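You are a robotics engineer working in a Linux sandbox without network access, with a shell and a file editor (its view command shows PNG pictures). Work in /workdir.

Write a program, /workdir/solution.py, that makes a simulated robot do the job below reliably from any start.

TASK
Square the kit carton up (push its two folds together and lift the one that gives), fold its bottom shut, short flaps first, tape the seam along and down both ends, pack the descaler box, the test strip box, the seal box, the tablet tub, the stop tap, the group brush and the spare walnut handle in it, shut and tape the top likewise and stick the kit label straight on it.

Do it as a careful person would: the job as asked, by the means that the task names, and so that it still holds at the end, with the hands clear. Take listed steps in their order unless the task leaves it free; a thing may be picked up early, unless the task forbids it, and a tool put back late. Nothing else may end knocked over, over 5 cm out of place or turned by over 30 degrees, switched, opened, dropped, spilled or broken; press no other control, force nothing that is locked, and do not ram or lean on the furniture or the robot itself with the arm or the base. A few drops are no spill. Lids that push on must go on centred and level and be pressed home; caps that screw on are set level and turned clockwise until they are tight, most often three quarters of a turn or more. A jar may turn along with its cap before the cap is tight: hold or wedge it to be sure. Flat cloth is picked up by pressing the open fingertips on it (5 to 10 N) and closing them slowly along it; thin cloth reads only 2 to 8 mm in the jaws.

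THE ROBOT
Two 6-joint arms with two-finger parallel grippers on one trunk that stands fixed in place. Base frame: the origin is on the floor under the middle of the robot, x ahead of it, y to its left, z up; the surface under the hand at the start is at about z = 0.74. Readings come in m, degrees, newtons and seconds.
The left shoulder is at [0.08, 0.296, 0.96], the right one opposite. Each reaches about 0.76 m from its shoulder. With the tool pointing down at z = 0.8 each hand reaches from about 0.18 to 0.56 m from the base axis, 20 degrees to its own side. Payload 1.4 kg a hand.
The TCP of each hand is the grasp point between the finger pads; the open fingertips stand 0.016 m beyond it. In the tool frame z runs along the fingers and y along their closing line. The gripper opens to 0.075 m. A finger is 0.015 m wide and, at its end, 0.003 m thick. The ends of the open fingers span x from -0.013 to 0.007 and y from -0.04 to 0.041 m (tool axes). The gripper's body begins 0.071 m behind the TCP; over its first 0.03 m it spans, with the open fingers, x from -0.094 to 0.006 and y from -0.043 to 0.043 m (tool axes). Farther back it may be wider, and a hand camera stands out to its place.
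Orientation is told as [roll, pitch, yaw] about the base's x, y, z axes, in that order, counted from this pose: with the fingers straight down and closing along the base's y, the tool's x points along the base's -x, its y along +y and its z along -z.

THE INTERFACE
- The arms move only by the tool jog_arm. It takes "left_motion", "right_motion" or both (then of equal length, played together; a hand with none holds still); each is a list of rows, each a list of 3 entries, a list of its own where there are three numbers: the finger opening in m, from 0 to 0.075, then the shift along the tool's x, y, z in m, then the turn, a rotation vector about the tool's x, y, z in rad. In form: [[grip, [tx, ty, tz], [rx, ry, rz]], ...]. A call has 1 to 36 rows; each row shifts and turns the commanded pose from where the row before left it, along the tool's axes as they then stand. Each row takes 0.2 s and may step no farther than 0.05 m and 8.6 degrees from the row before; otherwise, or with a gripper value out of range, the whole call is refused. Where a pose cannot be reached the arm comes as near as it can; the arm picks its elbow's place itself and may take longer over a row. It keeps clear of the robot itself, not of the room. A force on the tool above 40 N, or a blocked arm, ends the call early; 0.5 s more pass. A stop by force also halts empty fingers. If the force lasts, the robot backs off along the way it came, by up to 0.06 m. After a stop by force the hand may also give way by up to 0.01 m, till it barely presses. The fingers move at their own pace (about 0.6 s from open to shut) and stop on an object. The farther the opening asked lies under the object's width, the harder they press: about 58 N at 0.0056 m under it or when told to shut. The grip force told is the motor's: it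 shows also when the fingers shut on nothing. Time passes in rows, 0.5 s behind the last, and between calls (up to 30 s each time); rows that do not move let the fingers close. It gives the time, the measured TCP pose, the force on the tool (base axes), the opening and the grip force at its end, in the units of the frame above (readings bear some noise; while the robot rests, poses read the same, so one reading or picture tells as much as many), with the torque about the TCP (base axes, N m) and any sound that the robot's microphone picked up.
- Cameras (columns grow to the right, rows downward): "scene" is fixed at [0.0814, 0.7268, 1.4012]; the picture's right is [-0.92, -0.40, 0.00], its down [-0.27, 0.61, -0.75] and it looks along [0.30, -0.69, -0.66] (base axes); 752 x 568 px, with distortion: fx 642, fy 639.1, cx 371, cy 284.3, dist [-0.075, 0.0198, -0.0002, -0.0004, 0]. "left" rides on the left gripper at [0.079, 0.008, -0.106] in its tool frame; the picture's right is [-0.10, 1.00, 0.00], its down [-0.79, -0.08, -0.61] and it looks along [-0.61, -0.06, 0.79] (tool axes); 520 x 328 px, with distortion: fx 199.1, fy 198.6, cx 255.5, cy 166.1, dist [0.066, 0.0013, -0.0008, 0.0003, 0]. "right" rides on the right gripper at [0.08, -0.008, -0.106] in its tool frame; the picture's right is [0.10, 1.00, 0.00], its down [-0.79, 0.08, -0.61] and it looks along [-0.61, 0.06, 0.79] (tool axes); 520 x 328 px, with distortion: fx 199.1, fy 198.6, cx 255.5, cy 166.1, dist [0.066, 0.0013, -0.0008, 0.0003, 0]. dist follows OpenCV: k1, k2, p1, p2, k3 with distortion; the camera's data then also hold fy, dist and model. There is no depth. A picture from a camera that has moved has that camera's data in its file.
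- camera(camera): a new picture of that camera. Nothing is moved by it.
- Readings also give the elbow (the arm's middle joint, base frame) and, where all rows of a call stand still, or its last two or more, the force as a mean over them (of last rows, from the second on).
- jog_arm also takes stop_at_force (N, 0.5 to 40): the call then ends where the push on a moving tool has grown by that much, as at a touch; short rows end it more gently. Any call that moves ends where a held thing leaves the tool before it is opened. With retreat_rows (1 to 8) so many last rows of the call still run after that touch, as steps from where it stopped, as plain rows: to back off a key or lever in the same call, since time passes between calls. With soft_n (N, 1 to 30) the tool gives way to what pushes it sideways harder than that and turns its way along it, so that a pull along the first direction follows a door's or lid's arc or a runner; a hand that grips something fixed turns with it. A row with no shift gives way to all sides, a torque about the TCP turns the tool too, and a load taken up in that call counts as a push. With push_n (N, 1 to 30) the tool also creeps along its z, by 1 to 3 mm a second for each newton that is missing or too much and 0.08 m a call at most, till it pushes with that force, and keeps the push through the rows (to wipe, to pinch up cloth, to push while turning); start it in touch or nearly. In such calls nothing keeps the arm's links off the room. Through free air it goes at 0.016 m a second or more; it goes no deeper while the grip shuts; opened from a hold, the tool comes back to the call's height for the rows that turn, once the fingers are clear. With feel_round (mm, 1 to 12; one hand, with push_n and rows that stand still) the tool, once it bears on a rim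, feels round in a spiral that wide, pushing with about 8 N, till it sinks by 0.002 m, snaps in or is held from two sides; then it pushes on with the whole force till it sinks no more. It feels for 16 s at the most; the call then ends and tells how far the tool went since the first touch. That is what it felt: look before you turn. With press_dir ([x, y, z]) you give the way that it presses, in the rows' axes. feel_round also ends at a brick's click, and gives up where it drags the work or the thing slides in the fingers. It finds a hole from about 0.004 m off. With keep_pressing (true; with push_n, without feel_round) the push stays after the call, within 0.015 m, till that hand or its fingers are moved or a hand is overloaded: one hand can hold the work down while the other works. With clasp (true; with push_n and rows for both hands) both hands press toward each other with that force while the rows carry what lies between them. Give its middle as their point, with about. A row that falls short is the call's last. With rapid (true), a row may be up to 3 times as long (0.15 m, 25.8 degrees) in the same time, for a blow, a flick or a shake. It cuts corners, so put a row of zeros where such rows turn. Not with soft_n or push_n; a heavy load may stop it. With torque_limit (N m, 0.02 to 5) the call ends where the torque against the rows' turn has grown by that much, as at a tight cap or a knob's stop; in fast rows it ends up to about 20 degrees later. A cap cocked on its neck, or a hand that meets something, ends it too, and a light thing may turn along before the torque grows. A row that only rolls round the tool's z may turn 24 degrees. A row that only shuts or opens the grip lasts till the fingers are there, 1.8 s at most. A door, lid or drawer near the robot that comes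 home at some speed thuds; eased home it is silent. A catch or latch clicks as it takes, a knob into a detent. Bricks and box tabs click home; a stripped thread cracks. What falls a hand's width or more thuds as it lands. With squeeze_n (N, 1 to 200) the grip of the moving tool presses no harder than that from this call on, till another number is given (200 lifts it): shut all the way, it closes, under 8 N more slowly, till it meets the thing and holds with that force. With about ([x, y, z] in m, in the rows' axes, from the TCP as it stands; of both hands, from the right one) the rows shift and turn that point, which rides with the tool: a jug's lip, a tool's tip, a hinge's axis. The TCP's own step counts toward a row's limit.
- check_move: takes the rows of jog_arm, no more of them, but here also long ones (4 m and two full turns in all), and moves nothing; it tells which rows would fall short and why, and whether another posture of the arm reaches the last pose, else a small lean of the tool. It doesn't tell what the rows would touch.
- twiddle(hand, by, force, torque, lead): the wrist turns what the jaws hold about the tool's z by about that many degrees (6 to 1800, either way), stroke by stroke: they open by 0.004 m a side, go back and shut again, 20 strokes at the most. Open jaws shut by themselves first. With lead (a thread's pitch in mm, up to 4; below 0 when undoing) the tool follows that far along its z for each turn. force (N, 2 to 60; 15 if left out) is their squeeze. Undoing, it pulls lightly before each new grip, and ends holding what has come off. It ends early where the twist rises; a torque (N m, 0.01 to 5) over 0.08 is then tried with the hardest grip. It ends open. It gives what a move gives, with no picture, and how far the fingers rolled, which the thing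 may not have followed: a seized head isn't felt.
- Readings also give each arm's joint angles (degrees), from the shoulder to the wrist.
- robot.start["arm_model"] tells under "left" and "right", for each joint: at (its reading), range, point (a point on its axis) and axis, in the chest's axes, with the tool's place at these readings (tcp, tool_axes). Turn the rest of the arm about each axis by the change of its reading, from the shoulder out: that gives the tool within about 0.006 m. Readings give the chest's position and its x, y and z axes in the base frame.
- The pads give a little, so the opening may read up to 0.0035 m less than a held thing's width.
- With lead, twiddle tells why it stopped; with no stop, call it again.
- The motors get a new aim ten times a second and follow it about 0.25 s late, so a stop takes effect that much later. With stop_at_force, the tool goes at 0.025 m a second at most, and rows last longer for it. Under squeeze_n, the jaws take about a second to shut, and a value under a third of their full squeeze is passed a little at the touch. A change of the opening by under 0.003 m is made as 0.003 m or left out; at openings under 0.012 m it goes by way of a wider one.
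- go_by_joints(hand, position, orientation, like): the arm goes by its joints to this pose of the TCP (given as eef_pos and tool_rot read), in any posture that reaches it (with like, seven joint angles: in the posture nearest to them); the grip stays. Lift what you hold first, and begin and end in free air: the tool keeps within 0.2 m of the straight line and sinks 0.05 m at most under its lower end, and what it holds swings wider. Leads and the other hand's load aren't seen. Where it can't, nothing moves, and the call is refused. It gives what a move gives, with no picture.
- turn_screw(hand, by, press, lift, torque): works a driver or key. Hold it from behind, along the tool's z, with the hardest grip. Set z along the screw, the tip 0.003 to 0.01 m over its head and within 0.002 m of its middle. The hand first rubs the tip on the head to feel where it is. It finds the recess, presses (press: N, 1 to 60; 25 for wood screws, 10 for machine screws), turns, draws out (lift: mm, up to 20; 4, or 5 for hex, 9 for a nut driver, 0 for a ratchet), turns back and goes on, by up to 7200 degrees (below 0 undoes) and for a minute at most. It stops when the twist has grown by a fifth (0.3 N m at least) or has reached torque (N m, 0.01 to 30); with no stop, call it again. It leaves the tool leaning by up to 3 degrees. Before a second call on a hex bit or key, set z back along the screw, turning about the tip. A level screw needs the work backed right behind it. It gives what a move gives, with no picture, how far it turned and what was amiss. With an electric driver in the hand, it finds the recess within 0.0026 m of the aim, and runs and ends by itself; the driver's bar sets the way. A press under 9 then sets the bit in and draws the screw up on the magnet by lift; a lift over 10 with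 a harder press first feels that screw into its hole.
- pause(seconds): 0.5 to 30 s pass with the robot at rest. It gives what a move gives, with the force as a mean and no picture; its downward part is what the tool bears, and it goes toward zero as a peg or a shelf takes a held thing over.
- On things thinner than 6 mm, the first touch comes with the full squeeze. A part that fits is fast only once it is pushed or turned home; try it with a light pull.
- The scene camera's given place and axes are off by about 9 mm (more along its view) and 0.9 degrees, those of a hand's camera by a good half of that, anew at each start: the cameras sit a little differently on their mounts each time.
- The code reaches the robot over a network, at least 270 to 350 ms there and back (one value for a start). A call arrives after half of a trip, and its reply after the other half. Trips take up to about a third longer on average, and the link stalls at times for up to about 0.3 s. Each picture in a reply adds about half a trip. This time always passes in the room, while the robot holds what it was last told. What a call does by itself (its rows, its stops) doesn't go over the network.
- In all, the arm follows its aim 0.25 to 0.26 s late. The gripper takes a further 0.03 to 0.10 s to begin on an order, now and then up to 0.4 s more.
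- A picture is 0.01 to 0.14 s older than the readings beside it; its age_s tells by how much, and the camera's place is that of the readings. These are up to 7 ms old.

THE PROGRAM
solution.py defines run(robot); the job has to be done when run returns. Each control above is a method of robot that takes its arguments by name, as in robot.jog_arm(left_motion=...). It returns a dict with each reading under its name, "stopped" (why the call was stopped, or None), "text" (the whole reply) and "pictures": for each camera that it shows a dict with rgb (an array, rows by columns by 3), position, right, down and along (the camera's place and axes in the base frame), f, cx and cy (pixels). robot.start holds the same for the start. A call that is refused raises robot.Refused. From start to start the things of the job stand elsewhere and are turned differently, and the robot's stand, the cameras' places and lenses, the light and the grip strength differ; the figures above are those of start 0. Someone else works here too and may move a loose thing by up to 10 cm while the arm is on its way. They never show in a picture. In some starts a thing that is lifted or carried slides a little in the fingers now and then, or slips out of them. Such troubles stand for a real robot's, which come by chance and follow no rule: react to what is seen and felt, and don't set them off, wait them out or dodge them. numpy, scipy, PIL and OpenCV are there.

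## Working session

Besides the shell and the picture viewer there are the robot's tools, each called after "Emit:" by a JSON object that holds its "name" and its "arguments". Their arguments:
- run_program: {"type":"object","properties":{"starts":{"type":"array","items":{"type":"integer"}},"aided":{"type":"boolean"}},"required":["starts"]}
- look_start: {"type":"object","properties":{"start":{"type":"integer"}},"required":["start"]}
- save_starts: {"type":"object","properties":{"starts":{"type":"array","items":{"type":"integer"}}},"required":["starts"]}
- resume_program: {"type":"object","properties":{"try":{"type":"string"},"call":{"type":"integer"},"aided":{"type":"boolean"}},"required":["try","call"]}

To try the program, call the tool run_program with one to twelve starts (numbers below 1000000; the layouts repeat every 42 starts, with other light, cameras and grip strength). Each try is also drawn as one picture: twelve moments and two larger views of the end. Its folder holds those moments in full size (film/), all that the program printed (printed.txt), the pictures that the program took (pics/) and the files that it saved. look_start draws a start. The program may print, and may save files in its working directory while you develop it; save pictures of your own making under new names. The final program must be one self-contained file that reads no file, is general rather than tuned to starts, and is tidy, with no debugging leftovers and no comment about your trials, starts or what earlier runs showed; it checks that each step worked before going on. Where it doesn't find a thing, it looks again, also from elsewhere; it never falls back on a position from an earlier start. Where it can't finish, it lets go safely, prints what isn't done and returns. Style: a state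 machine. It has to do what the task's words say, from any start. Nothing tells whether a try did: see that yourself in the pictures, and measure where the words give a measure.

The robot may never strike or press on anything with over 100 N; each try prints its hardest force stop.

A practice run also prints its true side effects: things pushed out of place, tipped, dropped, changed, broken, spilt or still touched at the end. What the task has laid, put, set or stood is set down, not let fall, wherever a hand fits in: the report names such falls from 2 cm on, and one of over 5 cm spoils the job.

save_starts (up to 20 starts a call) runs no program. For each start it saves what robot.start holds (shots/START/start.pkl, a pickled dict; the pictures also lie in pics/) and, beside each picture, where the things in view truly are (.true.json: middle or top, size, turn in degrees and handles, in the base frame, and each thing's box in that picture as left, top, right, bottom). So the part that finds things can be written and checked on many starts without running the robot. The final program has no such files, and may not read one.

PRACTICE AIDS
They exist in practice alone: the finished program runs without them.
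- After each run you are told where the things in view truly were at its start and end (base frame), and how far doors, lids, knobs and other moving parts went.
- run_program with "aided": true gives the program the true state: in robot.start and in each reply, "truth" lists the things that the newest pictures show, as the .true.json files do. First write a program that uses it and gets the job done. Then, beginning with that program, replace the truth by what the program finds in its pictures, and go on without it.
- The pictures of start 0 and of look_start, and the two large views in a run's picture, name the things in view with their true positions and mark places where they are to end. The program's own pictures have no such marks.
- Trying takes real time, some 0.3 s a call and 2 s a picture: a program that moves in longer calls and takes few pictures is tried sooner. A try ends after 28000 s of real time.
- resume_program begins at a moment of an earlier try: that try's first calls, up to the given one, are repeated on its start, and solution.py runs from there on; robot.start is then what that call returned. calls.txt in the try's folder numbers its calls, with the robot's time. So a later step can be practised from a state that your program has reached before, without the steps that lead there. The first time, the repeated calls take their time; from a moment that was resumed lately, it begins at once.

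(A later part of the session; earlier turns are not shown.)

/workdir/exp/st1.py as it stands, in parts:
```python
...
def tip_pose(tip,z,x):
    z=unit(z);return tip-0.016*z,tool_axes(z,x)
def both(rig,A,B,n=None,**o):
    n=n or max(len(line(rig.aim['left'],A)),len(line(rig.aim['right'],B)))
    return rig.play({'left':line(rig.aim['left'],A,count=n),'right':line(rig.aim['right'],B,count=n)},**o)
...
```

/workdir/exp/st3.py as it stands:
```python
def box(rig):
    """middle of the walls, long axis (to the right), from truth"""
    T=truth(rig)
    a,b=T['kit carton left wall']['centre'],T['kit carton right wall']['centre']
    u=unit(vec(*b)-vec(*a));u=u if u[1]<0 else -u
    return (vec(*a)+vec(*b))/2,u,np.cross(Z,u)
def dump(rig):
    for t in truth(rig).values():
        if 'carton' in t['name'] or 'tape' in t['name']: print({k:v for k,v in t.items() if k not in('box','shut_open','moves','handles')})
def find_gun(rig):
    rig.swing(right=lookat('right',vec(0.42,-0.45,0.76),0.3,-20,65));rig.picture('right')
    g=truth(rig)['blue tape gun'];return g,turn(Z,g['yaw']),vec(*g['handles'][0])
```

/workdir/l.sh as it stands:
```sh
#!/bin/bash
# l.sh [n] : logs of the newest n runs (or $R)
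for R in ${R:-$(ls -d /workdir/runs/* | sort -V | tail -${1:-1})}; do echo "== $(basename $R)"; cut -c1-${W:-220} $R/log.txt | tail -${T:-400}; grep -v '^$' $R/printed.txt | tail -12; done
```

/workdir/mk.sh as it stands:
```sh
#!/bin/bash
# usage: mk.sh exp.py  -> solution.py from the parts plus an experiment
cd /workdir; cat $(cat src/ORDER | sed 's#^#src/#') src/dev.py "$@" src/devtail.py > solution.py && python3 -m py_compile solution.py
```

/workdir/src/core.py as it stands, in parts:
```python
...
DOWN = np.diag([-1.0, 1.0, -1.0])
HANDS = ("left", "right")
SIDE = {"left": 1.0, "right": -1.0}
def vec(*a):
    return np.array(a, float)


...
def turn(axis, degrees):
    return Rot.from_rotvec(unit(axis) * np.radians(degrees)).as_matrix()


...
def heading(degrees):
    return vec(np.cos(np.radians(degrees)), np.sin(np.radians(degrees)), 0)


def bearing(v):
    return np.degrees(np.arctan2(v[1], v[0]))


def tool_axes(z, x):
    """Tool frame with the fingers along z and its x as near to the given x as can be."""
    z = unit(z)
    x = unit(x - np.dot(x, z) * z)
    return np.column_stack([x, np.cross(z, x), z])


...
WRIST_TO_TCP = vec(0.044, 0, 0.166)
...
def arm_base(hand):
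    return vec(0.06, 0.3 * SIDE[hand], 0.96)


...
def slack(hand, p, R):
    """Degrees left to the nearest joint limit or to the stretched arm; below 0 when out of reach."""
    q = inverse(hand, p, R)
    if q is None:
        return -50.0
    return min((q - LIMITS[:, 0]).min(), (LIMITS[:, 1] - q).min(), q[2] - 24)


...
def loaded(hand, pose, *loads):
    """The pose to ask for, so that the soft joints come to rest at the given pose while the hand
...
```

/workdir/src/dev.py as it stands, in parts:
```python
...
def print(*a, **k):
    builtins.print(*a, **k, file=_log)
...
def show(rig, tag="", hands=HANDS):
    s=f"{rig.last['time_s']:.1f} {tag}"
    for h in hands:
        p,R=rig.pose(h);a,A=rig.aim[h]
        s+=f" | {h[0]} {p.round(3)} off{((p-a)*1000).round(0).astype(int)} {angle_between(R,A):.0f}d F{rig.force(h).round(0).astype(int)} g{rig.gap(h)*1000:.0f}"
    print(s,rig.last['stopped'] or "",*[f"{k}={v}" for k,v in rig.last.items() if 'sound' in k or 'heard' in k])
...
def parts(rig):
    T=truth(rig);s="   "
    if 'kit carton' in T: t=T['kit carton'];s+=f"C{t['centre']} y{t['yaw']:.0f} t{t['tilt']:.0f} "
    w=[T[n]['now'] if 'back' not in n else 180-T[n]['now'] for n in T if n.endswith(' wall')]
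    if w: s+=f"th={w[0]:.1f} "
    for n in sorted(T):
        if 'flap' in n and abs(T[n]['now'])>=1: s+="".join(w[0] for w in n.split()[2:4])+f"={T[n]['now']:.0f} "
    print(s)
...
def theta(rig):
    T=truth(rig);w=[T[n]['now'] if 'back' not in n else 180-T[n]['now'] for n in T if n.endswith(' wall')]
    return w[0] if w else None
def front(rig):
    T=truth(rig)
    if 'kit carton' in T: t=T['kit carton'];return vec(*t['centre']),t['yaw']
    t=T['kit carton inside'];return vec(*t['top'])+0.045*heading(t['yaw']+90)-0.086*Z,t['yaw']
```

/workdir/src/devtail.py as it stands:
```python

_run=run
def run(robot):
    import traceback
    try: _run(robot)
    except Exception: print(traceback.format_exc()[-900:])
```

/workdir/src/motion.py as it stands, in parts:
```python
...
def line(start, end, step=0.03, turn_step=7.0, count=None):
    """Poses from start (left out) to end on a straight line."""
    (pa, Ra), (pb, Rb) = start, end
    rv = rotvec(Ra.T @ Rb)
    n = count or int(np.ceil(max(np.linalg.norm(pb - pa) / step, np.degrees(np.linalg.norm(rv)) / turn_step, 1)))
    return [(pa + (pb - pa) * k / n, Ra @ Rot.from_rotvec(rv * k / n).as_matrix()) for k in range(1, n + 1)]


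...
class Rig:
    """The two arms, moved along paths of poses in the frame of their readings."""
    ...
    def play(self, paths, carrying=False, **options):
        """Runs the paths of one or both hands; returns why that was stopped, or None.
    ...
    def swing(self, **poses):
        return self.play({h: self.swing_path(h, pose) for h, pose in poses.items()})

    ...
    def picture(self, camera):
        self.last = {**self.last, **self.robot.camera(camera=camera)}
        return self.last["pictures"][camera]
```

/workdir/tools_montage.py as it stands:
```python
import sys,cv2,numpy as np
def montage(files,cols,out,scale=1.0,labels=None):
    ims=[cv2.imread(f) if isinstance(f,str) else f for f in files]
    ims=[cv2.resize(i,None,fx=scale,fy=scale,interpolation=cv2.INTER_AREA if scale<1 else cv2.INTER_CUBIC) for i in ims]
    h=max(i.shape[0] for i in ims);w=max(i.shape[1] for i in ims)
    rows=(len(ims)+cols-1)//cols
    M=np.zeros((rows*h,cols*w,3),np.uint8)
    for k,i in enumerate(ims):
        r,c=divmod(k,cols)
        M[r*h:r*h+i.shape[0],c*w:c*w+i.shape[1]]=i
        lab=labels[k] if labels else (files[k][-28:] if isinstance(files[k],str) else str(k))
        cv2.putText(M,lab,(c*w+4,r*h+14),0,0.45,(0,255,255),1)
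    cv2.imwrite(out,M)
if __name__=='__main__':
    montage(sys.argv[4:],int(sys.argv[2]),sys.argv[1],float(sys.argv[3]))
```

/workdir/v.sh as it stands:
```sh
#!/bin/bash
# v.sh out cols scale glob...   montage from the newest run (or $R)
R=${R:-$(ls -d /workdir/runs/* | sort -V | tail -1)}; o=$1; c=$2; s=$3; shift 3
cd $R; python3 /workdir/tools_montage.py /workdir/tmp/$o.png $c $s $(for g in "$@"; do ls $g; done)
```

```bash
cd /workdir
cat >> exp/st3.py <<'E'
def long_pose(h,top,u,phi,F=0,r=0.07,dz=0,out=0):
    w=np.cross(Z,u);s=SIDE[h];i=-s*w;a=np.radians(phi)
    along=np.interp(phi,[30,50,75],[0,0.02,0.06])
    tip=top-(0.087+out)*i+r*(np.cos(a)*Z+np.sin(a)*i)+0.002*(np.sin(a)*Z-np.cos(a)*i)+dz*Z-s*along*u
    if h=='left': p,R=tip_pose(tip,-Z+0.8*u,-w);p=p-0.006*R[:,0]
    else: p,R=tip_pose(tip,-Z-0.8*u+0.8*w,-w);p=p+np.interp(phi,[0,60],[0.008,0])*R[:,0]
    return loaded(h,(p,R),(tip,F*(np.cos(a)*i-np.sin(a)*Z)))
E
cat > exp/e24.py <<'E'
def run(robot):
    rig=Rig(robot);rig.picture('scene')
    c,u,w=box(rig);u=heading(front(rig)[1]);top=c+0.051*Z
    P=lambda h,*a,**k:long_pose(h,top,u,*a,**k)
    rig.grip={h:0.0 for h in HANDS}
    rig.play({h:line(rig.aim[h],(rig.aim[h][0]+0.05*Z-0.05*SIDE[h]*u,rig.aim[h][1])) for h in HANDS})
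    rig.swing(**{h:P(h,0,dz=0.05,out=0.03) for h in HANDS})
    both(rig,*[P(h,0,out=0.025) for h in HANDS]);show(rig,'ready');parts(rig)
    t=0;Ff=lambda a:np.interp(a,[0,15],[1,7])
    for goal,k,hold in ((0,1,0),(15,1,0),(30,1,0),(50,1,0),(70,1,0),(90,1,0.5),(35,0,0),(90,1,30),(35,0,0)):
        A=np.linspace(t,goal,int(abs(goal-t)/6)+2)[1:];t=goal
        rig.play({h:[P(h,a,F=k*Ff(a)) for a in A] for h in HANDS});show(rig,f'phi {goal}');parts(rig)
        if theta(rig)<60: break
        if hold: rig.picture('scene');robot.pause(seconds=hold)
    rig.swing(**{h:(vec(0.36,0.25*SIDE[h],1.0),DOWN) for h in HANDS})
    rig.picture('scene');parts(rig);rig.last=robot.pause(seconds=20);parts(rig)
E
./mk.sh exp/st1.py exp/st3.py exp/e24.py
```

```text
(no output)
```

Emit:
{"name": "resume_program", "arguments": {"try": "runs/043_start14", "call": 76, "aided": true}}

```text
start 14: the program ran to its end; ended at 262 s after 20 calls; force stops 0; side effects: none; picture: runs/047_start14/film.png
truly, at the start (base frame, m): kit carton middle [0.415, -0.025, 0.742], turned -90.0 degrees; descaler box middle [0.626, 0.173, 0.757], turned 66.0 degrees; kit carton inside top [0.37, -0.025, 0.828], turned -90.0 degrees; test strip box middle [0.344, 0.323, 0.751], turned -66.0 degrees; seal box middle [0.538, 0.19, 0.753], turned -97.0 degrees; tablet tub middle [0.43, 0.33, 0.759], turned 130.0 degrees; stop tap middle [0.59, 0.268, 0.758], turned 49.0 degrees; group brush middle [0.644, 0.07, 0.755], turned -170.0 degrees; spare walnut handle middle [0.637, -0.099, 0.754], turned 162.0 degrees; kit label middle [0.645, -0.25, 0.815], turned -90.0 degrees; kit carton back bottom flap middle [0.321, -0.195, 0.752], turned to 0.0 degrees (shut 90.0, open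 0.0); kit carton front bottom flap middle [0.321, -0.025, 0.742], turned to 0.0 degrees (shut 90.0, open 0.0); kit carton left bottom flap middle [0.325, 0.01, 0.749], turned to 0.0 degrees (shut 90.0, open 0.0); kit carton right bottom flap middle [0.325, -0.23, 0.745], turned to -0.0 degrees (shut 90.0, open 0.0); kit carton back wall middle [0.415, -0.195, 0.752], turned to 178.0 degrees (shut 90.0, open 0.0); kit carton left wall middle [0.415, 0.01, 0.749], turned to 2.0 degrees (shut 90.0, open 0.0)
truly, at the end (base frame, m): kit carton middle [0.416, -0.028, 0.876], turned -41.0 degrees; descaler box middle [0.626, 0.173, 0.757], turned 66.0 degrees; test strip box middle [0.344, 0.323, 0.751], turned -66.0 degrees; seal box middle [0.54, 0.21, 0.753], turned -94.0 degrees; tablet tub middle [0.442, 0.302, 0.766], turned -177.0 degrees; stop tap middle [0.59, 0.268, 0.758], turned 49.0 degrees; group brush middle [0.646, 0.073, 0.755], turned -173.0 degrees; spare walnut handle middle [0.637, -0.099, 0.754], turned 162.0 degrees; kit label middle [0.645, -0.25, 0.815], turned -90.0 degrees; kit carton left wall middle [0.384, 0.116, 0.876], turned to 87.8 degrees (shut 90.0, open 0.0); kit carton left bottom flap middle [0.415, 0.086, 0.928], turned to 83.4 degrees (shut 90.0, open 0.0); kit carton back bottom flap middle [0.535, 0.099, 0.97], turned to -0.3 degrees (shut 90.0, open 0.0); kit carton front bottom flap middle [0.416, -0.027, 0.97], turned to 1.2 degrees (shut 90.0, open 0.0); kit carton left top flap middle [0.383, 0.116, 0.786], turned to -0.0 degrees (shut 90.0, open 0.0); kit carton back wall middle [0.535, 0.099, 0.876], turned to 92.2 degrees (shut 90.0, open 0.0); kit carton right bottom flap middle [0.535, -0.015, 0.927], turned to 85.1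 degrees (shut 90.0, open 0.0)
truly, parts that move: kit carton back bottom flap turns from 90 (shut) to 0 (open) degrees: 0 at the start, -9.7 to 5.7 on the way, -0.3 at the end; kit carton front bottom flap turns from 90 (shut) to 0 (open) degrees: 0 at the start, -13.6 to 3.9 on the way, 1.2 at the end; kit carton left bottom flap turns from 90 (shut) to 0 (open) degrees: 0 at the start, -0.1 to 138.4 on the way, 83.4 at the end; kit carton right bottom flap turns from 90 (shut) to 0 (open) degrees: -0 at the start, -0.1 to 141.8 on the way, 85.1 at the end; kit carton back wall turns from 90 (shut) to 0 (open) degrees: 178 at the start, 87.3 to 178 on the way, 92.2 at the end; kit carton left wall turns from 90 (shut) to 0 (open) degrees: 2 at the start, 2 to 92.7 on the way, 87.8 at the end; kit carton right wall turns from 90 (shut) to 0 (open) degrees: 79.1 at the start, 79.1 to 92.7 on the way, 87.8 at the end; kit carton left top flap turns from 90 (shut) to 0 (open) degrees: 0.9 at the start, 0 to 0.9 on the way, -0 at the end
```

```bash
cd /workdir && W=250 ./l.sh; ./v.sh a 2 0.7 'pics/*scene.png'
```

```text
== 047_start14
!! reach left 1 2 -50.0 [0.494 0.022 1.009] None
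185.4 ready | l [0.503 0.021 1.02 ] off[ 9 -2 11] 3d F[-4  2 -1] g0 | r [ 0.249 -0.021  1.007] off[ 1 -1  3] 0d F[-1  0  1] g0 
   C[0.289, -0.006, 0.876] y-84 t90 th=87.7 bb=-2 fb=-1 lb=84 rb=86 
186.7 phi 0 | l [0.467 0.02  1.009] off[ 4  2 -1] 0d F[ 9 -3  3] g0 | r [ 0.275 -0.018  1.004] off[-3 -2 -3] 1d F[-2 -3 -2] g0 
   C[0.3, -0.005, 0.876] y-82 t90 th=87.9 bb=2 bt=6 fb=2 lb=84 rb=86 
188.2 phi 15 | l [0.417 0.015 1.005] off[4 0 3] 1d F[ 8 -2  3] g0 | r [ 0.318 -0.023  1.008] off[-4 -2 -3] 1d F[-3 -3 -3] g0 
   C[0.334, -0.014, 0.877] y-74 t90 th=87.8 bb=1 bt=6 fb=2 lb=84 rb=86 
189.9 phi 30 | l [0.411 0.015 1.   ] off[12 -2 13] 4d F[ 7 -2  6] g0 | r [ 0.329 -0.027  0.991] off[-5 -2 -1] 1d F[-2 -2 -1] g0 
   C[0.343, -0.019, 0.876] y-71 t90 th=88.1 bb=4 bt=7 fb=4 lb=84 rb=86 
191.7 phi 50 | l [0.405 0.028 0.992] off[ 20 -13  29] 10d F[ 6 -2  8] g0 | r [ 0.344 -0.047  0.971] off[0 2 8] 1d F[-1  0  2] g0 
   C[0.354, -0.022, 0.876] y-65 t90 th=88.0 bb=6 fb=3 lb=84 rb=86 
193.5 phi 70 | l [0.411 0.054 0.984] off[ 31 -21  45] 15d F[ 2 -3 11] g0 | r [ 0.347 -0.082  0.936] off[ 2 -1  3] 1d F[1 1 1] g0 
   C[0.363, -0.013, 0.881] y-61 t91 th=88.7 bb=4 fb=2 lb=84 rb=86 
195.2 phi 90 | l [0.433 0.065 0.973] off[ 47 -21  58] 19d F[ 3 -1 13] g0 | r [ 0.336 -0.092  0.904] off[ 2 -3  2] 0d F[0 1 1] g0 
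   C[0.38, -0.009, 0.889] y-58 t94 th=88.7 bb=4 fb=2 lb=84 rb=86 
200.4 phi 35 | l [0.43  0.022 1.002] off[2 1 4] 1d F[-4  1 -1] g0 | r [ 0.319 -0.02   0.992] off[ 1 -2 -3] 0d F[1 0 0] g0 
   C[0.386, -0.031, 0.876] y-53 t90 th=87.8 bb=2 fb=1 lb=84 rb=85 
203.5 phi 90 | l [0.439 0.066 0.971] off[ 52 -19  57] 20d F[ 4 -1 13] g0 | r [ 0.336 -0.091  0.905] off[ 2 -2  3] 1d F[0 0 2] g0 
   C[0.394, -0.007, 0.898] y-52 t96 th=88.1 bb=2 fb=1 lb=84 rb=85 
238.1 phi 35 | l [0.43  0.022 1.002] off[1 1 4] 1d F[-4  1 -2] g0 | r [ 0.319 -0.021  0.992] off[ 1 -2 -2] 0d F[1 0 0] g0 
   C[0.419, -0.039, 0.876] y-40 t90 th=87.8 bb=2 fb=1 lb=83 rb=85 
   C[0.416, -0.028, 0.876] y-41 t90 th=87.8 fb=1 lb=83 rb=85 
   C[0.416, -0.028, 0.876] y-41 t90 th=87.8 fb=1 lb=83 rb=85 
```

```bash
cd /workdir && cat > tmp/gunreach.py <<'E'
exec(open('src/core.py').read())
roller=vec(0.235,-0.033,0)
def gun(p,alpha,az,t):
    t=np.radians(t);Rt=tool_axes(vec(np.sin(t),0,-np.cos(t)),-X); pt=vec(0.025,0,-0.006)
    u=heading(az);a=np.radians(alpha)
    xg=-(np.cos(a)*u+np.sin(a)*Z);zg=np.cross(Z,u)
    G=np.column_stack([xg,np.cross(zg,xg),zg])
    return p+G@(pt-roller),G@Rt
for az in (90,110,135,160,180,200):
  for t in (20,40,55):
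    best=[]
    for cx in (0.36,0.41):
      for cy in (-0.2,-0.1,0,0.1):
        S=[];clear=9
        for top in (0.926,0.841):
            c=vec(cx,cy,top);u=heading(az)
            for p,a in ((c-0.135*u-0.05*Z,92),(c-0.125*u+0.012*Z,85),(c+0.012*Z,75),(c+0.12*u+0.012*Z,60),(c+0.135*u-0.04*Z,25),(c+0.135*u-0.04*Z,55)):
                P=gun(p,a,az,t);S.append(slack('right',*P))
                w=P[0]-P[1]@WRIST_TO_TCP;clear=min(clear,w[0],P[0][0])
        best.append((round(min(S)),cx,cy,round(clear,2),np.round(S[:6]).astype(int).tolist()))
    best.sort(reverse=True)
    print(az,t,best[0],[b for b in best if b[1]==0.41][0],sep='  ')
E
python3 tmp/gunreach.py
```

```text
90  20  (-50, 0.41, 0.1, np.float64(0.24), [-38, -40, -33, -50, -50, -50])  (-50, 0.41, 0.1, np.float64(0.24), [-38, -40, -33, -50, -50, -50])
90  40  (-50, 0.41, 0.1, np.float64(0.26), [-26, -24, -50, -50, -50, -50])  (-50, 0.41, 0.1, np.float64(0.26), [-26, -24, -50, -50, -50, -50])
90  55  (-50, 0.41, 0.1, np.float64(0.28), [-22, -19, -50, -50, -50, -50])  (-50, 0.41, 0.1, np.float64(0.28), [-22, -19, -50, -50, -50, -50])
110  20  (-51, 0.41, -0.2, np.float64(0.14), [-44, -42, -48, -51, -24, -50])  (-51, 0.41, -0.2, np.float64(0.14), [-44, -42, -48, -51, -24, -50])
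110  40  (-50, 0.36, 0.1, np.float64(0.09), [-48, -47, -32, -50, -50, -50])  (-52, 0.41, 0.1, np.float64(0.14), [-51, -52, -39, -50, -50, -50])
110  55  (-50, 0.41, 0.1, np.float64(0.15), [-50, -48, -50, -50, -50, -50])  (-50, 0.41, 0.1, np.float64(0.15), [-50, -48, -50, -50, -50, -50])
135  20  (-37, 0.41, -0.2, np.float64(0.06), [-25, -24, -31, -37, -11, -36])  (-37, 0.41, -0.2, np.float64(0.06), [-25, -24, -31, -37, -11, -36])
135  40  (-54, 0.36, -0.1, np.float64(-0.01), [-25, -27, -45, -54, -29, -49])  (-56, 0.41, -0.2, np.float64(0.04), [-9, -11, -26, -51, -53, -56])
135  55  (-44, 0.36, -0.2, np.float64(-0.02), [-3, -6, -29, -44, -12, -33])  (-51, 0.41, -0.1, np.float64(0.03), [-21, -24, -44, -51, -17, -45])
160  20  (-27, 0.41, -0.1, np.float64(0.05), [-17, -16, -22, -27, -3, -26])  (-27, 0.41, -0.1, np.float64(0.05), [-17, -16, -22, -27, -3, -26])
160  40  (-36, 0.41, -0.1, np.float64(0.0), [-2, -3, -14, -32, -35, -36])  (-36, 0.41, -0.1, np.float64(0.0), [-2, -3, -14, -32, -35, -36])
160  55  (-50, 0.41, -0.1, np.float64(-0.02), [-50, -50, -14, -41, -41, -49])  (-50, 0.41, -0.1, np.float64(-0.02), [-50, -50, -14, -41, -41, -49])
180  20  (-29, 0.36, 0.1, np.float64(0.03), [-29, -26, -28, -27, 1, -24])  (-50, 0.41, 0.1, np.float64(0.08), [-50, -50, -26, -24, 3, -21])
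180  40  (-50, 0.41, 0.1, np.float64(0.03), [-50, -50, -16, -24, -6, -24])  (-50, 0.41, 0.1, np.float64(0.03), [-50, -50, -16, -24, -6, -24])
180  55  (-50, 0.41, 0.1, np.float64(-0.0), [-50, -50, -15, -28, -24, -30])  (-50, 0.41, 0.1, np.float64(-0.0), [-50, -50, -15, -28, -24, -30])
200  20  (-50, 0.41, 0.1, np.float64(0.12), [-50, -50, 1, -3, 3, -2])  (-50, 0.41, 0.1, np.float64(0.12), [-50, -50, 1, -3, 3, -2])
200  40  (-50, 0.41, 0.1, np.float64(0.11), [-50, -50, 9, 2, 5, 1])  (-50, 0.41, 0.1, np.float64(0.11), [-50, -50, 9, 2, 5, 1])
200  55  (-50, 0.41, 0.1, np.float64(0.07), [-50, -50, -50, 0, 2, -2])  (-50, 0.41, 0.1, np.float64(0.07), [-50, -50, -50, 0, 2, -2])
```

```bash
cd /workdir && cat > tmp/gunreach.py <<'E'
exec(open('src/core.py').read())
roller=vec(0.235,-0.033,0)
def gun(p,alpha,az,t,flip):
    t=np.radians(t);z=vec(np.sin(t),0,-np.cos(t));x=flip*vec(-np.cos(t),0,-np.sin(t));Rt=np.column_stack([x,np.cross(z,x),z]); pt=vec(0.025,0,-0.006)
    u=heading(az);a=np.radians(alpha)
    xg=-(np.cos(a)*u+np.sin(a)*Z);zg=vec(-u[1],u[0],0)
    G=np.column_stack([xg,np.cross(zg,xg),zg])
    return p+G@(pt-roller),G@Rt
import sys
res=[]
for hand in ('right',):
 for flip in (1,-1):
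  for az in range(0,360,22):
   for t in (-30,0,30,55):
    best=None
    for cx in (0.39,):
      for cy in (-0.2,-0.1,0,0.1):
        S=[];clear=9
        for top in (0.926,0.841):
            c=vec(cx,cy,top);u=heading(az)
            for p,A in ((c-0.135*u-0.05*Z,(92,105,120)),(c-0.125*u+0.012*Z,(92,105,75)),(c+0.012*Z,(60,75,90)),(c+0.12*u+0.012*Z,(45,60,75)),(c+0.135*u-0.04*Z,(15,30)),(c+0.135*u-0.04*Z,(55,))):
                k,a=max((slack(hand,*gun(p,a,az,t,flip)),a) for a in A);S.append(k);P=gun(p,a,az,t,flip)
                w=P[0]-P[1]@WRIST_TO_TCP;clear=min(clear,w[0],P[0][0])
                if k<-20: break
            if k<-20: break
        b=(round(min(S)),hand,flip,az,t,cx,cy,round(float(clear),2),np.round(S).astype(int).tolist())
        if best is None or b>best: best=b
    res.append(best)
res.sort(reverse=True)
for r in res[:30]: print(r)
E
time python3 tmp/gunreach.py
```

```text
(33, 'right', -1, 132, 0, 0.39, 0.1, 0.04, [53, 67, 67, 55, 38, 45, 33, 47, 48, 51, 38, 43])
(26, 'right', -1, 154, 30, 0.39, 0, -0.02, [32, 45, 64, 58, 26, 50, 46, 62, 66, 62, 26, 50])
(23, 'right', -1, 110, 0, 0.39, -0.1, 0.12, [38, 45, 48, 42, 26, 32, 23, 30, 33, 42, 26, 32])
(19, 'right', -1, 154, 0, 0.39, 0.1, 0.02, [47, 56, 66, 64, 36, 49, 42, 50, 48, 47, 19, 29])
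(17, 'right', -1, 132, 30, 0.39, 0, 0.03, [62, 55, 53, 46, 17, 35, 63, 70, 70, 57, 17, 35])
(13, 'right', -1, 110, 30, 0.39, -0.2, 0.14, [52, 51, 50, 44, 13, 30, 52, 54, 53, 52, 13, 30])
(10, 'right', -1, 88, 0, 0.39, -0.2, 0.22, [25, 38, 43, 30, 18, 22, 10, 19, 31, 30, 18, 22])
(0, 'right', -1, 66, 0, 0.39, -0.2, 0.17, [20, 35, 26, 13, 8, 10, 0, 18, 25, 13, 8, 10])
(-1, 'right', -1, 176, 0, 0.39, 0.1, 0.04, [27, 32, 50, 55, 24, 34, 27, 32, 42, 40, -1, 23])
(-6, 'right', -1, 132, 55, 0.39, -0.2, 0.06, [-3, 12, 23, 11, -6, 16, 26, 35, 43, 32, 11, 36])
(-18, 'right', -1, 154, -30, 0.39, 0.1, 0.06, [9, 13, 8, 13, 7, 0, -1, -1, -12, -6, -7, -18])
(-20, 'right', 1, 154, 30, 0.39, -0.1, 0.23, [-13, -12, -20])
(-20, 'right', 1, 132, 55, 0.39, -0.1, 0.46, [-19, -20])
(-20, 'right', 1, 0, 55, 0.39, -0.2, 0.07, [-20])
(-20, 'right', -1, 132, -30, 0.39, 0.1, 0.08, [-5, 9, 13, 22, 27, 10, -20, -11, -5, 8, 18, -3])
(-21, 'right', 1, 154, 55, 0.39, 0, 0.4, [-18, -21])
(-21, 'right', 1, 132, -30, 0.39, 0, 0.44, [-21])
(-21, 'right', 1, 88, 30, 0.39, 0.1, 0.22, [-19, -21])
(-21, 'right', 1, 44, 0, 0.39, -0.1, 0.1, [-21])
(-22, 'right', 1, 352, 55, 0.39, -0.2, 0.09, [-22])
(-22, 'right', 1, 154, -30, 0.39, 0, 0.5, [-11, -22])
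(-22, 'right', 1, 110, 55, 0.39, -0.2, 0.35, [-13, -22])
(-22, 'right', 1, 66, 55, 0.39, 0, 0.18, [12, 8, -22])
(-22, 'right', 1, 44, 30, 0.39, -0.1, 0.11, [-10, -22])
(-22, 'right', 1, 22, 0, 0.39, -0.2, 0.1, [-22])
(-22, 'right', -1, 176, -30, 0.39, -0.2, 0.59, [-22])
(-22, 'right', -1, 110, -30, 0.39, -0.2, 0.32, [-22])
(-23, 'right', 1, 176, 30, 0.39, 0, 0.01, [-6, -6, -11, -17, 1, -23])
(-23, 'right', 1, 44, 55, 0.39, 0.1, 0.07, [7, -23])
(-23, 'right', 1, 22, 30, 0.39, -0.1, 0.06, [-23])
real	0m0.879s
user	0m0.995s
sys	0m0.067s
```

```bash
cd /workdir
cat > exp/st4.py <<'E'
def flap_axes(i,d,lam,kap):
    """fingers down, closing along i; leaning to point along i by lam and along d by kap"""
    return turn(np.cross(i,Z),lam)@turn(np.cross(d,Z),kap)@tool_axes(-Z,-d)
def away(h,p,d): return d if d@(p-arm_base(h))>0 else -d
def pinch_square(rig,goal,az,kap=20):
    c,u,w=box(rig);th=theta(rig)
    def G(h,c,u,shear,dz=0,out=0):
        uu=turn(Z,shear)@u;s=SIDE[h]
        return c+(0.047+0.086-0.02+dz)*Z-s*(0.122+out)*u,flap_axes(s*uu,np.cross(Z,uu),0,kap)
    rig.grip={h:0.045 for h in HANDS};sh=th-90
    rig.swing(**{h:G(h,c,u,sh,0.055,0.1) for h in HANDS})
    both(rig,*[G(h,c,u,sh,0.055) for h in HANDS])
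    both(rig,*[G(h,c,u,sh) for h in HANDS]);show(rig,'down');parts(rig)
    rig.play({h:[G(h,c,u,sh)+(0.0,)] for h in HANDS},squeeze_n=30);show(rig,'pinch');parts(rig)
    a0=bearing(u);goal=vec(goal[0],goal[1],c[2])
    rig.play({h:[G(h,c+k*(goal-c),heading(a0+k*(az-180-a0)),sh*(1-k)) for k in np.linspace(0,1,10)] for h in HANDS});show(rig,'sq');parts(rig)
    c=goal;u=heading(az-180);sh=0
    for k in range(2):
        sh+=90-theta(rig);both(rig,*[G(h,c,u,sh) for h in HANDS],n=2);show(rig,f'sq {sh}');parts(rig)
    rig.play({h:[G(h,c,u,sh)+(0.045,)] for h in HANDS});parts(rig)
def pad_pose(h,top,i,half,d,phi,F,G,lam,kap,r=0.06,dz=0,out=0,along=0):
    a=np.radians(phi)
    tip=top-(half+out)*i+r*(np.cos(a)*Z+np.sin(a)*i)+0.002*(np.sin(a)*Z-np.cos(a)*i)+dz*Z+along*d
    R=flap_axes(i,d,lam,kap);y=R[:,1]*np.sign(R[:,1]@i)
    return loaded(h,(tip+G/2*y-0.016*R[:,2],R),(tip,F*(np.cos(a)*i-np.sin(a)*Z)))
def fold_short(rig,kap=20):
    c,u,w=box(rig);top=c+0.047*Z;G=0.045
    P=lambda h,phi,F=0,**k:pad_pose(h,top,SIDE[h]*u,0.122,w,phi,F,G,np.interp(phi,[0,60,90],[15,22,25]),kap,**k)
    both(rig,*[P(h,0,out=0.012) for h in HANDS]);show(rig,'ready');parts(rig)
    t=0;Ff=lambda a:np.interp(a,[0,15],[1,5.5])
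    for goal,k,hold in ((15,1,0),(45,1,0),(90,1,0),(135,1,3),(70,0,0)):
        A=np.linspace(t,goal,int(abs(goal-t)/6)+2)[1:];t=goal
        rig.play({h:[P(h,a,F=k*Ff(a)) for a in A] for h in HANDS});show(rig,f'phi {goal}');parts(rig)
        if hold: rig.picture('scene');rig.robot.pause(seconds=hold)
    both(rig,*[P(h,70,dz=0.09,out=0.05) for h in HANDS]);parts(rig)
def long_pose(h,top,u,phi,F=0,dz=0,out=0):
    w=np.cross(Z,u);s=SIDE[h];i=-s*w;a=np.radians(phi)
    along=np.interp(phi,[40,60,85],[0,0.015,0.04]);r=np.interp(phi,[30,90],[0.062,0.055])
    tip=top-(0.087+out)*i+r*(np.cos(a)*Z+np.sin(a)*i)+0.002*(np.sin(a)*Z-np.cos(a)*i)+dz*Z-s*along*u
    z=-Z+0.5*i+0.7*u if h=='left' else -Z+1.0*i-0.3*u
    P=tip_pose(tip,z,-X)
    return loaded(h,P,(tip,F*(np.cos(a)*i-np.sin(a)*Z)))
def fold_long(rig,hold=1):
    c,u,w=box(rig);top=c+0.051*Z
    P=lambda h,*a,**k:long_pose(h,top,u,*a,**k)
    rig.grip={h:0.0 for h in HANDS}
    rig.swing(**{h:P(h,0,dz=0.06,out=0.035) for h in HANDS})
    both(rig,*[P(h,0,out=0.03) for h in HANDS]);show(rig,'ready');parts(rig)
    t=0;Ff=lambda a:np.interp(a,[0,15],[1,7.5])
    for goal,k,hold in ((0,1,0),(15,1,0),(30,1,0),(50,1,0),(70,1,0),(90,1,hold),(35,0,0)):
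        A=np.linspace(t,goal,int(abs(goal-t)/6)+2)[1:];t=goal
        rig.play({h:[P(h,a,F=k*Ff(a)) for a in A] for h in HANDS});show(rig,f'phi {goal}');parts(rig)
        if hold: rig.picture('scene');rig.robot.pause(seconds=hold)
    both(rig,*[P(h,35,dz=0.04,out=0.05) for h in HANDS]);parts(rig)
E
cat > exp/e25.py <<'E'
def run(robot):
    rig=Rig(robot);rig.picture('scene')
    pinch_square(rig,(0.37,0),125);fold_short(rig);rig.picture('scene');fold_long(rig);rig.picture('scene')
E
./mk.sh exp/st1.py exp/st3.py exp/st4.py exp/e25.py
```

```text
(no output)
```

Emit:
{"name": "resume_program", "arguments": {"try": "runs/033_start14", "call": 51, "aided": true}}

```text
start 14: the program ran to its end; ended at 175 s after 32 calls; force stops 0; side effects: none; picture: runs/048_start14/film.png
truly, at the start (base frame, m): kit carton middle [0.415, -0.025, 0.742], turned -90.0 degrees; descaler box middle [0.626, 0.173, 0.757], turned 66.0 degrees; kit carton inside top [0.37, -0.025, 0.828], turned -90.0 degrees; test strip box middle [0.344, 0.323, 0.751], turned -66.0 degrees; seal box middle [0.538, 0.19, 0.753], turned -97.0 degrees; tablet tub middle [0.43, 0.33, 0.759], turned 130.0 degrees; stop tap middle [0.59, 0.268, 0.758], turned 49.0 degrees; group brush middle [0.644, 0.07, 0.755], turned -170.0 degrees; spare walnut handle middle [0.637, -0.099, 0.754], turned 162.0 degrees; kit label middle [0.645, -0.25, 0.815], turned -90.0 degrees; kit carton back bottom flap middle [0.321, -0.195, 0.752], turned to 0.0 degrees (shut 90.0, open 0.0); kit carton front bottom flap middle [0.321, -0.025, 0.742], turned to 0.0 degrees (shut 90.0, open 0.0); kit carton left bottom flap middle [0.325, 0.01, 0.749], turned to 0.0 degrees (shut 90.0,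 open 0.0); kit carton right bottom flap middle [0.325, -0.23, 0.745], turned to -0.0 degrees (shut 90.0, open 0.0); kit carton back wall middle [0.415, -0.195, 0.752], turned to 178.0 degrees (shut 90.0, open 0.0); kit carton left wall middle [0.415, 0.01, 0.749], turned to 2.0 degrees (shut 90.0, open 0.0)
truly, at the end (base frame, m): kit carton middle [0.323, -0.076, 0.876], turned -43.0 degrees; descaler box middle [0.626, 0.173, 0.757], turned 66.0 degrees; test strip box middle [0.344, 0.323, 0.751], turned -66.0 degrees; seal box middle [0.54, 0.21, 0.753], turned -94.0 degrees; tablet tub middle [0.442, 0.302, 0.766], turned -177.0 degrees; stop tap middle [0.59, 0.268, 0.758], turned 49.0 degrees; group brush middle [0.644, 0.07, 0.755], turned -170.0 degrees; spare walnut handle middle [0.637, -0.099, 0.754], turned 162.0 degrees; kit label middle [0.645, -0.25, 0.815], turned -90.0 degrees; kit carton front bottom flap middle [0.323, -0.075, 0.97], turned to 1.1 degrees (shut 90.0, open 0.0); kit carton back bottom flap middle [0.442, 0.049, 0.97], turned to 1.4 degrees (shut 90.0, open 0.0); kit carton left bottom flap middle [0.322, 0.043, 0.94], turned to 66.7 degrees (shut 90.0, open 0.0); kit carton back wall middle [0.443, 0.05, 0.876], turned to 91.1 degrees (shut 90.0, open 0.0); kit carton right bottom flap middle [0.442, -0.067, 0.935], turned to 73.5 degrees (shut 90.0, open 0.0); kit carton left wall middle [0.293, 0.07, 0.876], turned to 88.9 degrees (shut 90.0, open 0.0); kit carton right wall middle [0.472, -0.095, 0.876], turned to 88.9 degrees (shut 90.0, open 0.0)
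truly, parts that move: kit carton back bottom flap turns from 90 (shut) to 0 (open) degrees: 0 at the start, 0 to 7.1 on the way, 1.4 at the end; kit carton front bottom flap turns from 90 (shut) to 0 (open) degrees: 0 at the start, 0 to 7.4 on the way, 1.1 at the end; kit carton left bottom flap turns from 90 (shut) to 0 (open) degrees: 0 at the start, -2.5 to 115.4 on the way, 66.7 at the end; kit carton right bottom flap turns from 90 (shut) to 0 (open) degrees: -0 at the start, -1.4 to 126.2 on the way, 73.5 at the end; kit carton back wall turns from 90 (shut) to 0 (open) degrees: 178 at the start, 84.5 to 178 on the way, 91.1 at the end; kit carton left wall turns from 90 (shut) to 0 (open) degrees: 2 at the start, 2 to 95.5 on the way, 88.9 at the end; kit carton right wall turns from 90 (shut) to 0 (open) degrees: 79.1 at the start, 79.1 to 95.5 on the way, 88.9 at the end; kit carton left top flap turns from 90 (shut) to 0 (open) degrees: 0.9 at the start, 0.9 to 0.9 on the way, 0.9 at the end
```

```bash
cd /workdir && W=250 ./l.sh; ./v.sh a 3 0.6 'pics/*scene.png'
```

```text
== 048_start14
122.7 down | l [0.351 0.127 0.99 ] off[1 0 1] 0d F[ 3 -1  2] g44 | r [ 0.37  -0.116  0.989] off[-1  0  0] 0d F[3 2 1] g45 
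   C[0.274, 0.014, 0.876] y-85 t90 th=79.1 
126.0 pinch | l [0.352 0.12  0.99 ] off[ 2 -7  1] 2d F[ 2 -2  1] g3 | r [ 0.37  -0.108  0.991] off[-1  8  2] 2d F[0 1 0] g3 
   C[0.274, 0.006, 0.877] y-86 t90 th=82.4 lb=-2 
128.8 sq | l [0.303 0.093 0.991] off[ 3 -7  2] 2d F[ 3 -3  2] g3 | r [ 0.437 -0.096  0.992] off[-3  4  3] 1d F[-2  0 -1] g3 
   C[0.304, -0.053, 0.877] y-58 t89 th=95.5 lb=-1 rb=-1 
130.2 sq -5.5 | l [0.304 0.093 0.99 ] off[ 4 -7  2] 2d F[ 2 -2  2] g3 | r [ 0.439 -0.096  0.992] off[-1  4  3] 1d F[-2 -1  0] g3 
   C[0.3, -0.049, 0.877] y-57 t89 th=90.3 lb=-1 rb=-1 
131.4 sq -5.799999999999997 | l [0.303 0.093 0.99 ] off[ 3 -7  1] 2d F[ 0  0 -2] g3 | r [ 0.439 -0.096  0.992] off[-1  4  3] 2d F[-1  0  0] g3 
   C[0.3, -0.048, 0.877] y-57 t89 th=90.2 lb=-1 rb=-1 
   C[0.299, -0.045, 0.876] y-57 t90 th=89.9 rb=-1 
134.8 ready | l [0.304 0.099 1.005] off[1 1 2] 1d F[ 2 -3  2] g45 | r [ 0.43  -0.1    1.006] off[-1 -1  3] 1d F[-1  0  0] g45 
   C[0.299, -0.045, 0.876] y-57 t90 th=89.9 rb=-1 
136.3 phi 15 | l [0.324 0.07  1.009] off[-11  21  -6] 5d F[0 3 2] g45 | r [ 0.412 -0.074  1.005] off[ 17 -16   3] 5d F[ 1 -4  0] g45 
   C[0.299, -0.045, 0.876] y-57 t90 th=88.3 lb=13 rb=12 
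138.4 phi 45 | l [0.335 0.05  0.998] off[-4 11 10] 2d F[-2  3  4] g45 | r [ 0.401 -0.055  0.994] off[ 17 -10  15] 6d F[ 2 -3  5] g45 
   C[0.299, -0.045, 0.876] y-57 t90 th=88.3 lb=40 rb=39 
141.0 phi 90 | l [0.344 0.036 0.95 ] off[ 18 -16  24] 7d F[ 2 -2  4] g44 | r [ 0.393 -0.043  0.947] off[ 7  7 18] 4d F[0 1 4] g45 
   C[0.299, -0.045, 0.876] y-57 t90 th=88.3 lb=98 rb=102 
143.5 phi 135 | l [0.339 0.036 0.931] off[ 36 -49  55] 16d F[ 3 -5 13] g44 | r [ 0.4   -0.053  0.926] off[-11  23  37] 5d F[ 2  8 14] g45 
   C[0.298, -0.046, 0.876] y-57 t90 th=88.1 lb=115 rb=126 
151.3 phi 70 | l [0.34  0.04  0.971] off[ 1 -2  3] 1d F[-2  2 -3] g45 | r [ 0.394 -0.043  0.968] off[-1  1  0] 1d F[-1  0  0] g45 
   C[0.299, -0.045, 0.876] y-57 t90 th=88.0 fb=1 lb=74 rb=79 
   C[0.299, -0.045, 0.876] y-57 t90 th=88.0 fb=1 lb=67 rb=74 
157.5 ready | l [0.481 0.075 1.006] off[7 1 5] 2d F[8 0 2] g0 | r [ 0.265 -0.075  1.002] off[-1 -2  2] 1d F[0 0 2] g0 
   C[0.299, -0.045, 0.876] y-57 t90 th=88.0 fb=1 lb=67 rb=74 
158.6 phi 0 | l [0.448 0.058 1.007] off[4 2 4] 1d F[9 0 3] g0 | r [ 0.291 -0.057  1.002] off[-4 -1 -2] 0d F[-4 -2 -2] g0 
   C[0.3, -0.045, 0.876] y-57 t90 th=88.0 bb=2 fb=1 lb=67 rb=74 
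160.3 phi 15 | l [0.441 0.057 0.998] off[39 21 -3] 9d F[8 6 2] g0 | r [ 0.3   -0.055  0.991] off[-31 -13 -24] 8d F[-5 -4  2] g0 
   C[0.305, -0.048, 0.876] y-52 t90 th=89.5 bb=7 fb=5 lb=67 rb=74 
161.8 phi 30 | l [0.442 0.056 0.987] off[50 23  1] 12d F[10  5  4] g0 | r [ 0.302 -0.055  0.979] off[-34 -15 -15] 8d F[-11  -9   4] g0 
   C[0.306, -0.048, 0.876] y-52 t90 th=89.6 bb=7 fb=5 lb=67 rb=74 
163.6 phi 50 | l [0.451 0.062 0.975] off[68 23 15] 17d F[13  8  7] g0 | r [ 0.31  -0.052  0.972] off[-30  -6  10] 5d F[-15  -9  12] g0 
   C[0.315, -0.045, 0.876] y-52 t90 th=90.3 bb=5 fb=7 ft=-5 lb=68 rb=74 
165.6 phi 70 | l [0.444 0.079 0.948] off[69 22 14] 17d F[15  7  5] g0 | r [ 0.33  -0.065  0.95 ] off[-11  -1  21] 3d F[-8 -9 13] g0 
   C[0.335, -0.058, 0.876] y-40 t90 th=90.4 bb=4 bt=3 fb=7 ft=-2 lb=67 rb=74 
167.3 phi 90 | l [0.443 0.087 0.94 ] off[67 12 28] 16d F[9 5 8] g0 | r [ 0.333 -0.065  0.946] off[-2 16 46] 8d F[-9 -7 19] g0 
   C[0.338, -0.055, 0.876] y-40 t90 th=90.4 bb=2 bt=6 fb=6 ft=-5 lb=67 rb=74 
172.9 phi 35 | l [0.445 0.075 0.97 ] off[ 26  37 -21] 10d F[ 0  8 -3] g0 | r [ 0.319 -0.061  0.976] off[ -2 -23 -14] 7d F[-1 -5  2] g0 
   C[0.331, -0.059, 0.897] y-42 t88 th=90.3 bb=2 bt=1 fb=7 ft=-2 lb=68 rb=74 
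   C[0.323, -0.076, 0.876] y-43 t90 th=88.9 bb=1 fb=1 lb=67 rb=74 
```

```bash
cd /workdir && grep -n camera runs/048_start14/calls.txt | tail -6; sed -n 52,70p runs/048_start14/calls.txt
cat > exp/e26.py <<'E'
def run(robot):
    rig=Rig(robot);rig.picture('scene');kap=12
    c,u,w=box(rig);top=c+0.047*Z;G=0.045;rig.grip={h:G for h in HANDS}
    P=lambda h,phi,F=0,**k:pad_pose(h,top,SIDE[h]*u,0.122,w,phi,F,G,np.interp(phi,[0,60,90],[15,22,22]),kap,**k)
    both(rig,*[P(h,0,out=0.012) for h in HANDS]);show(rig,'ready');parts(rig)
    t=0;Ff=lambda a:np.interp(a,[0,15],[1,5.5])
    for goal,k,hold in ((15,1,0),(45,1,0),(90,1,0),(30,0,0),(90,1,0),(30,0,0),(90,1,10),(30,0,0),(90,1,30),(30,0,0),(90,1,120),(30,0,0),(90,1,240),(30,0,0)):
        A=np.linspace(t,goal,int(abs(goal-t)/8)+2)[1:];t=goal
        rig.play({h:[P(h,a,F=k*Ff(a)) for a in A] for h in HANDS});print(goal,hold);parts(rig)
        for k in range(0,hold,30): rig.last=robot.pause(seconds=min(hold,30))
        if hold: parts(rig)
E
./mk.sh exp/st1.py exp/st3.py exp/st4.py exp/e26.py
```

```text
51:51 114.5 s camera
52:52 115.1 s camera
66:66 143.9 s camera
70:70 153.4 s camera
79:79 167.6 s camera
83:83 175.0 s camera
52 115.1 s camera
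53 119.6 s jog_arm
54 121.3 s jog_arm
55 122.7 s jog_arm
56 126.0 s jog_arm
57 128.8 s jog_arm
58 130.2 s jog_arm
59 131.4 s jog_arm
60 133.2 s jog_arm
61 134.8 s jog_arm
62 136.3 s jog_arm
63 138.4 s jog_arm
64 141.0 s jog_arm
65 143.5 s jog_arm
66 143.9 s camera
67 148.0 s pause
68 151.3 s jog_arm
69 153.1 s jog_arm
70 153.4 s camera
```

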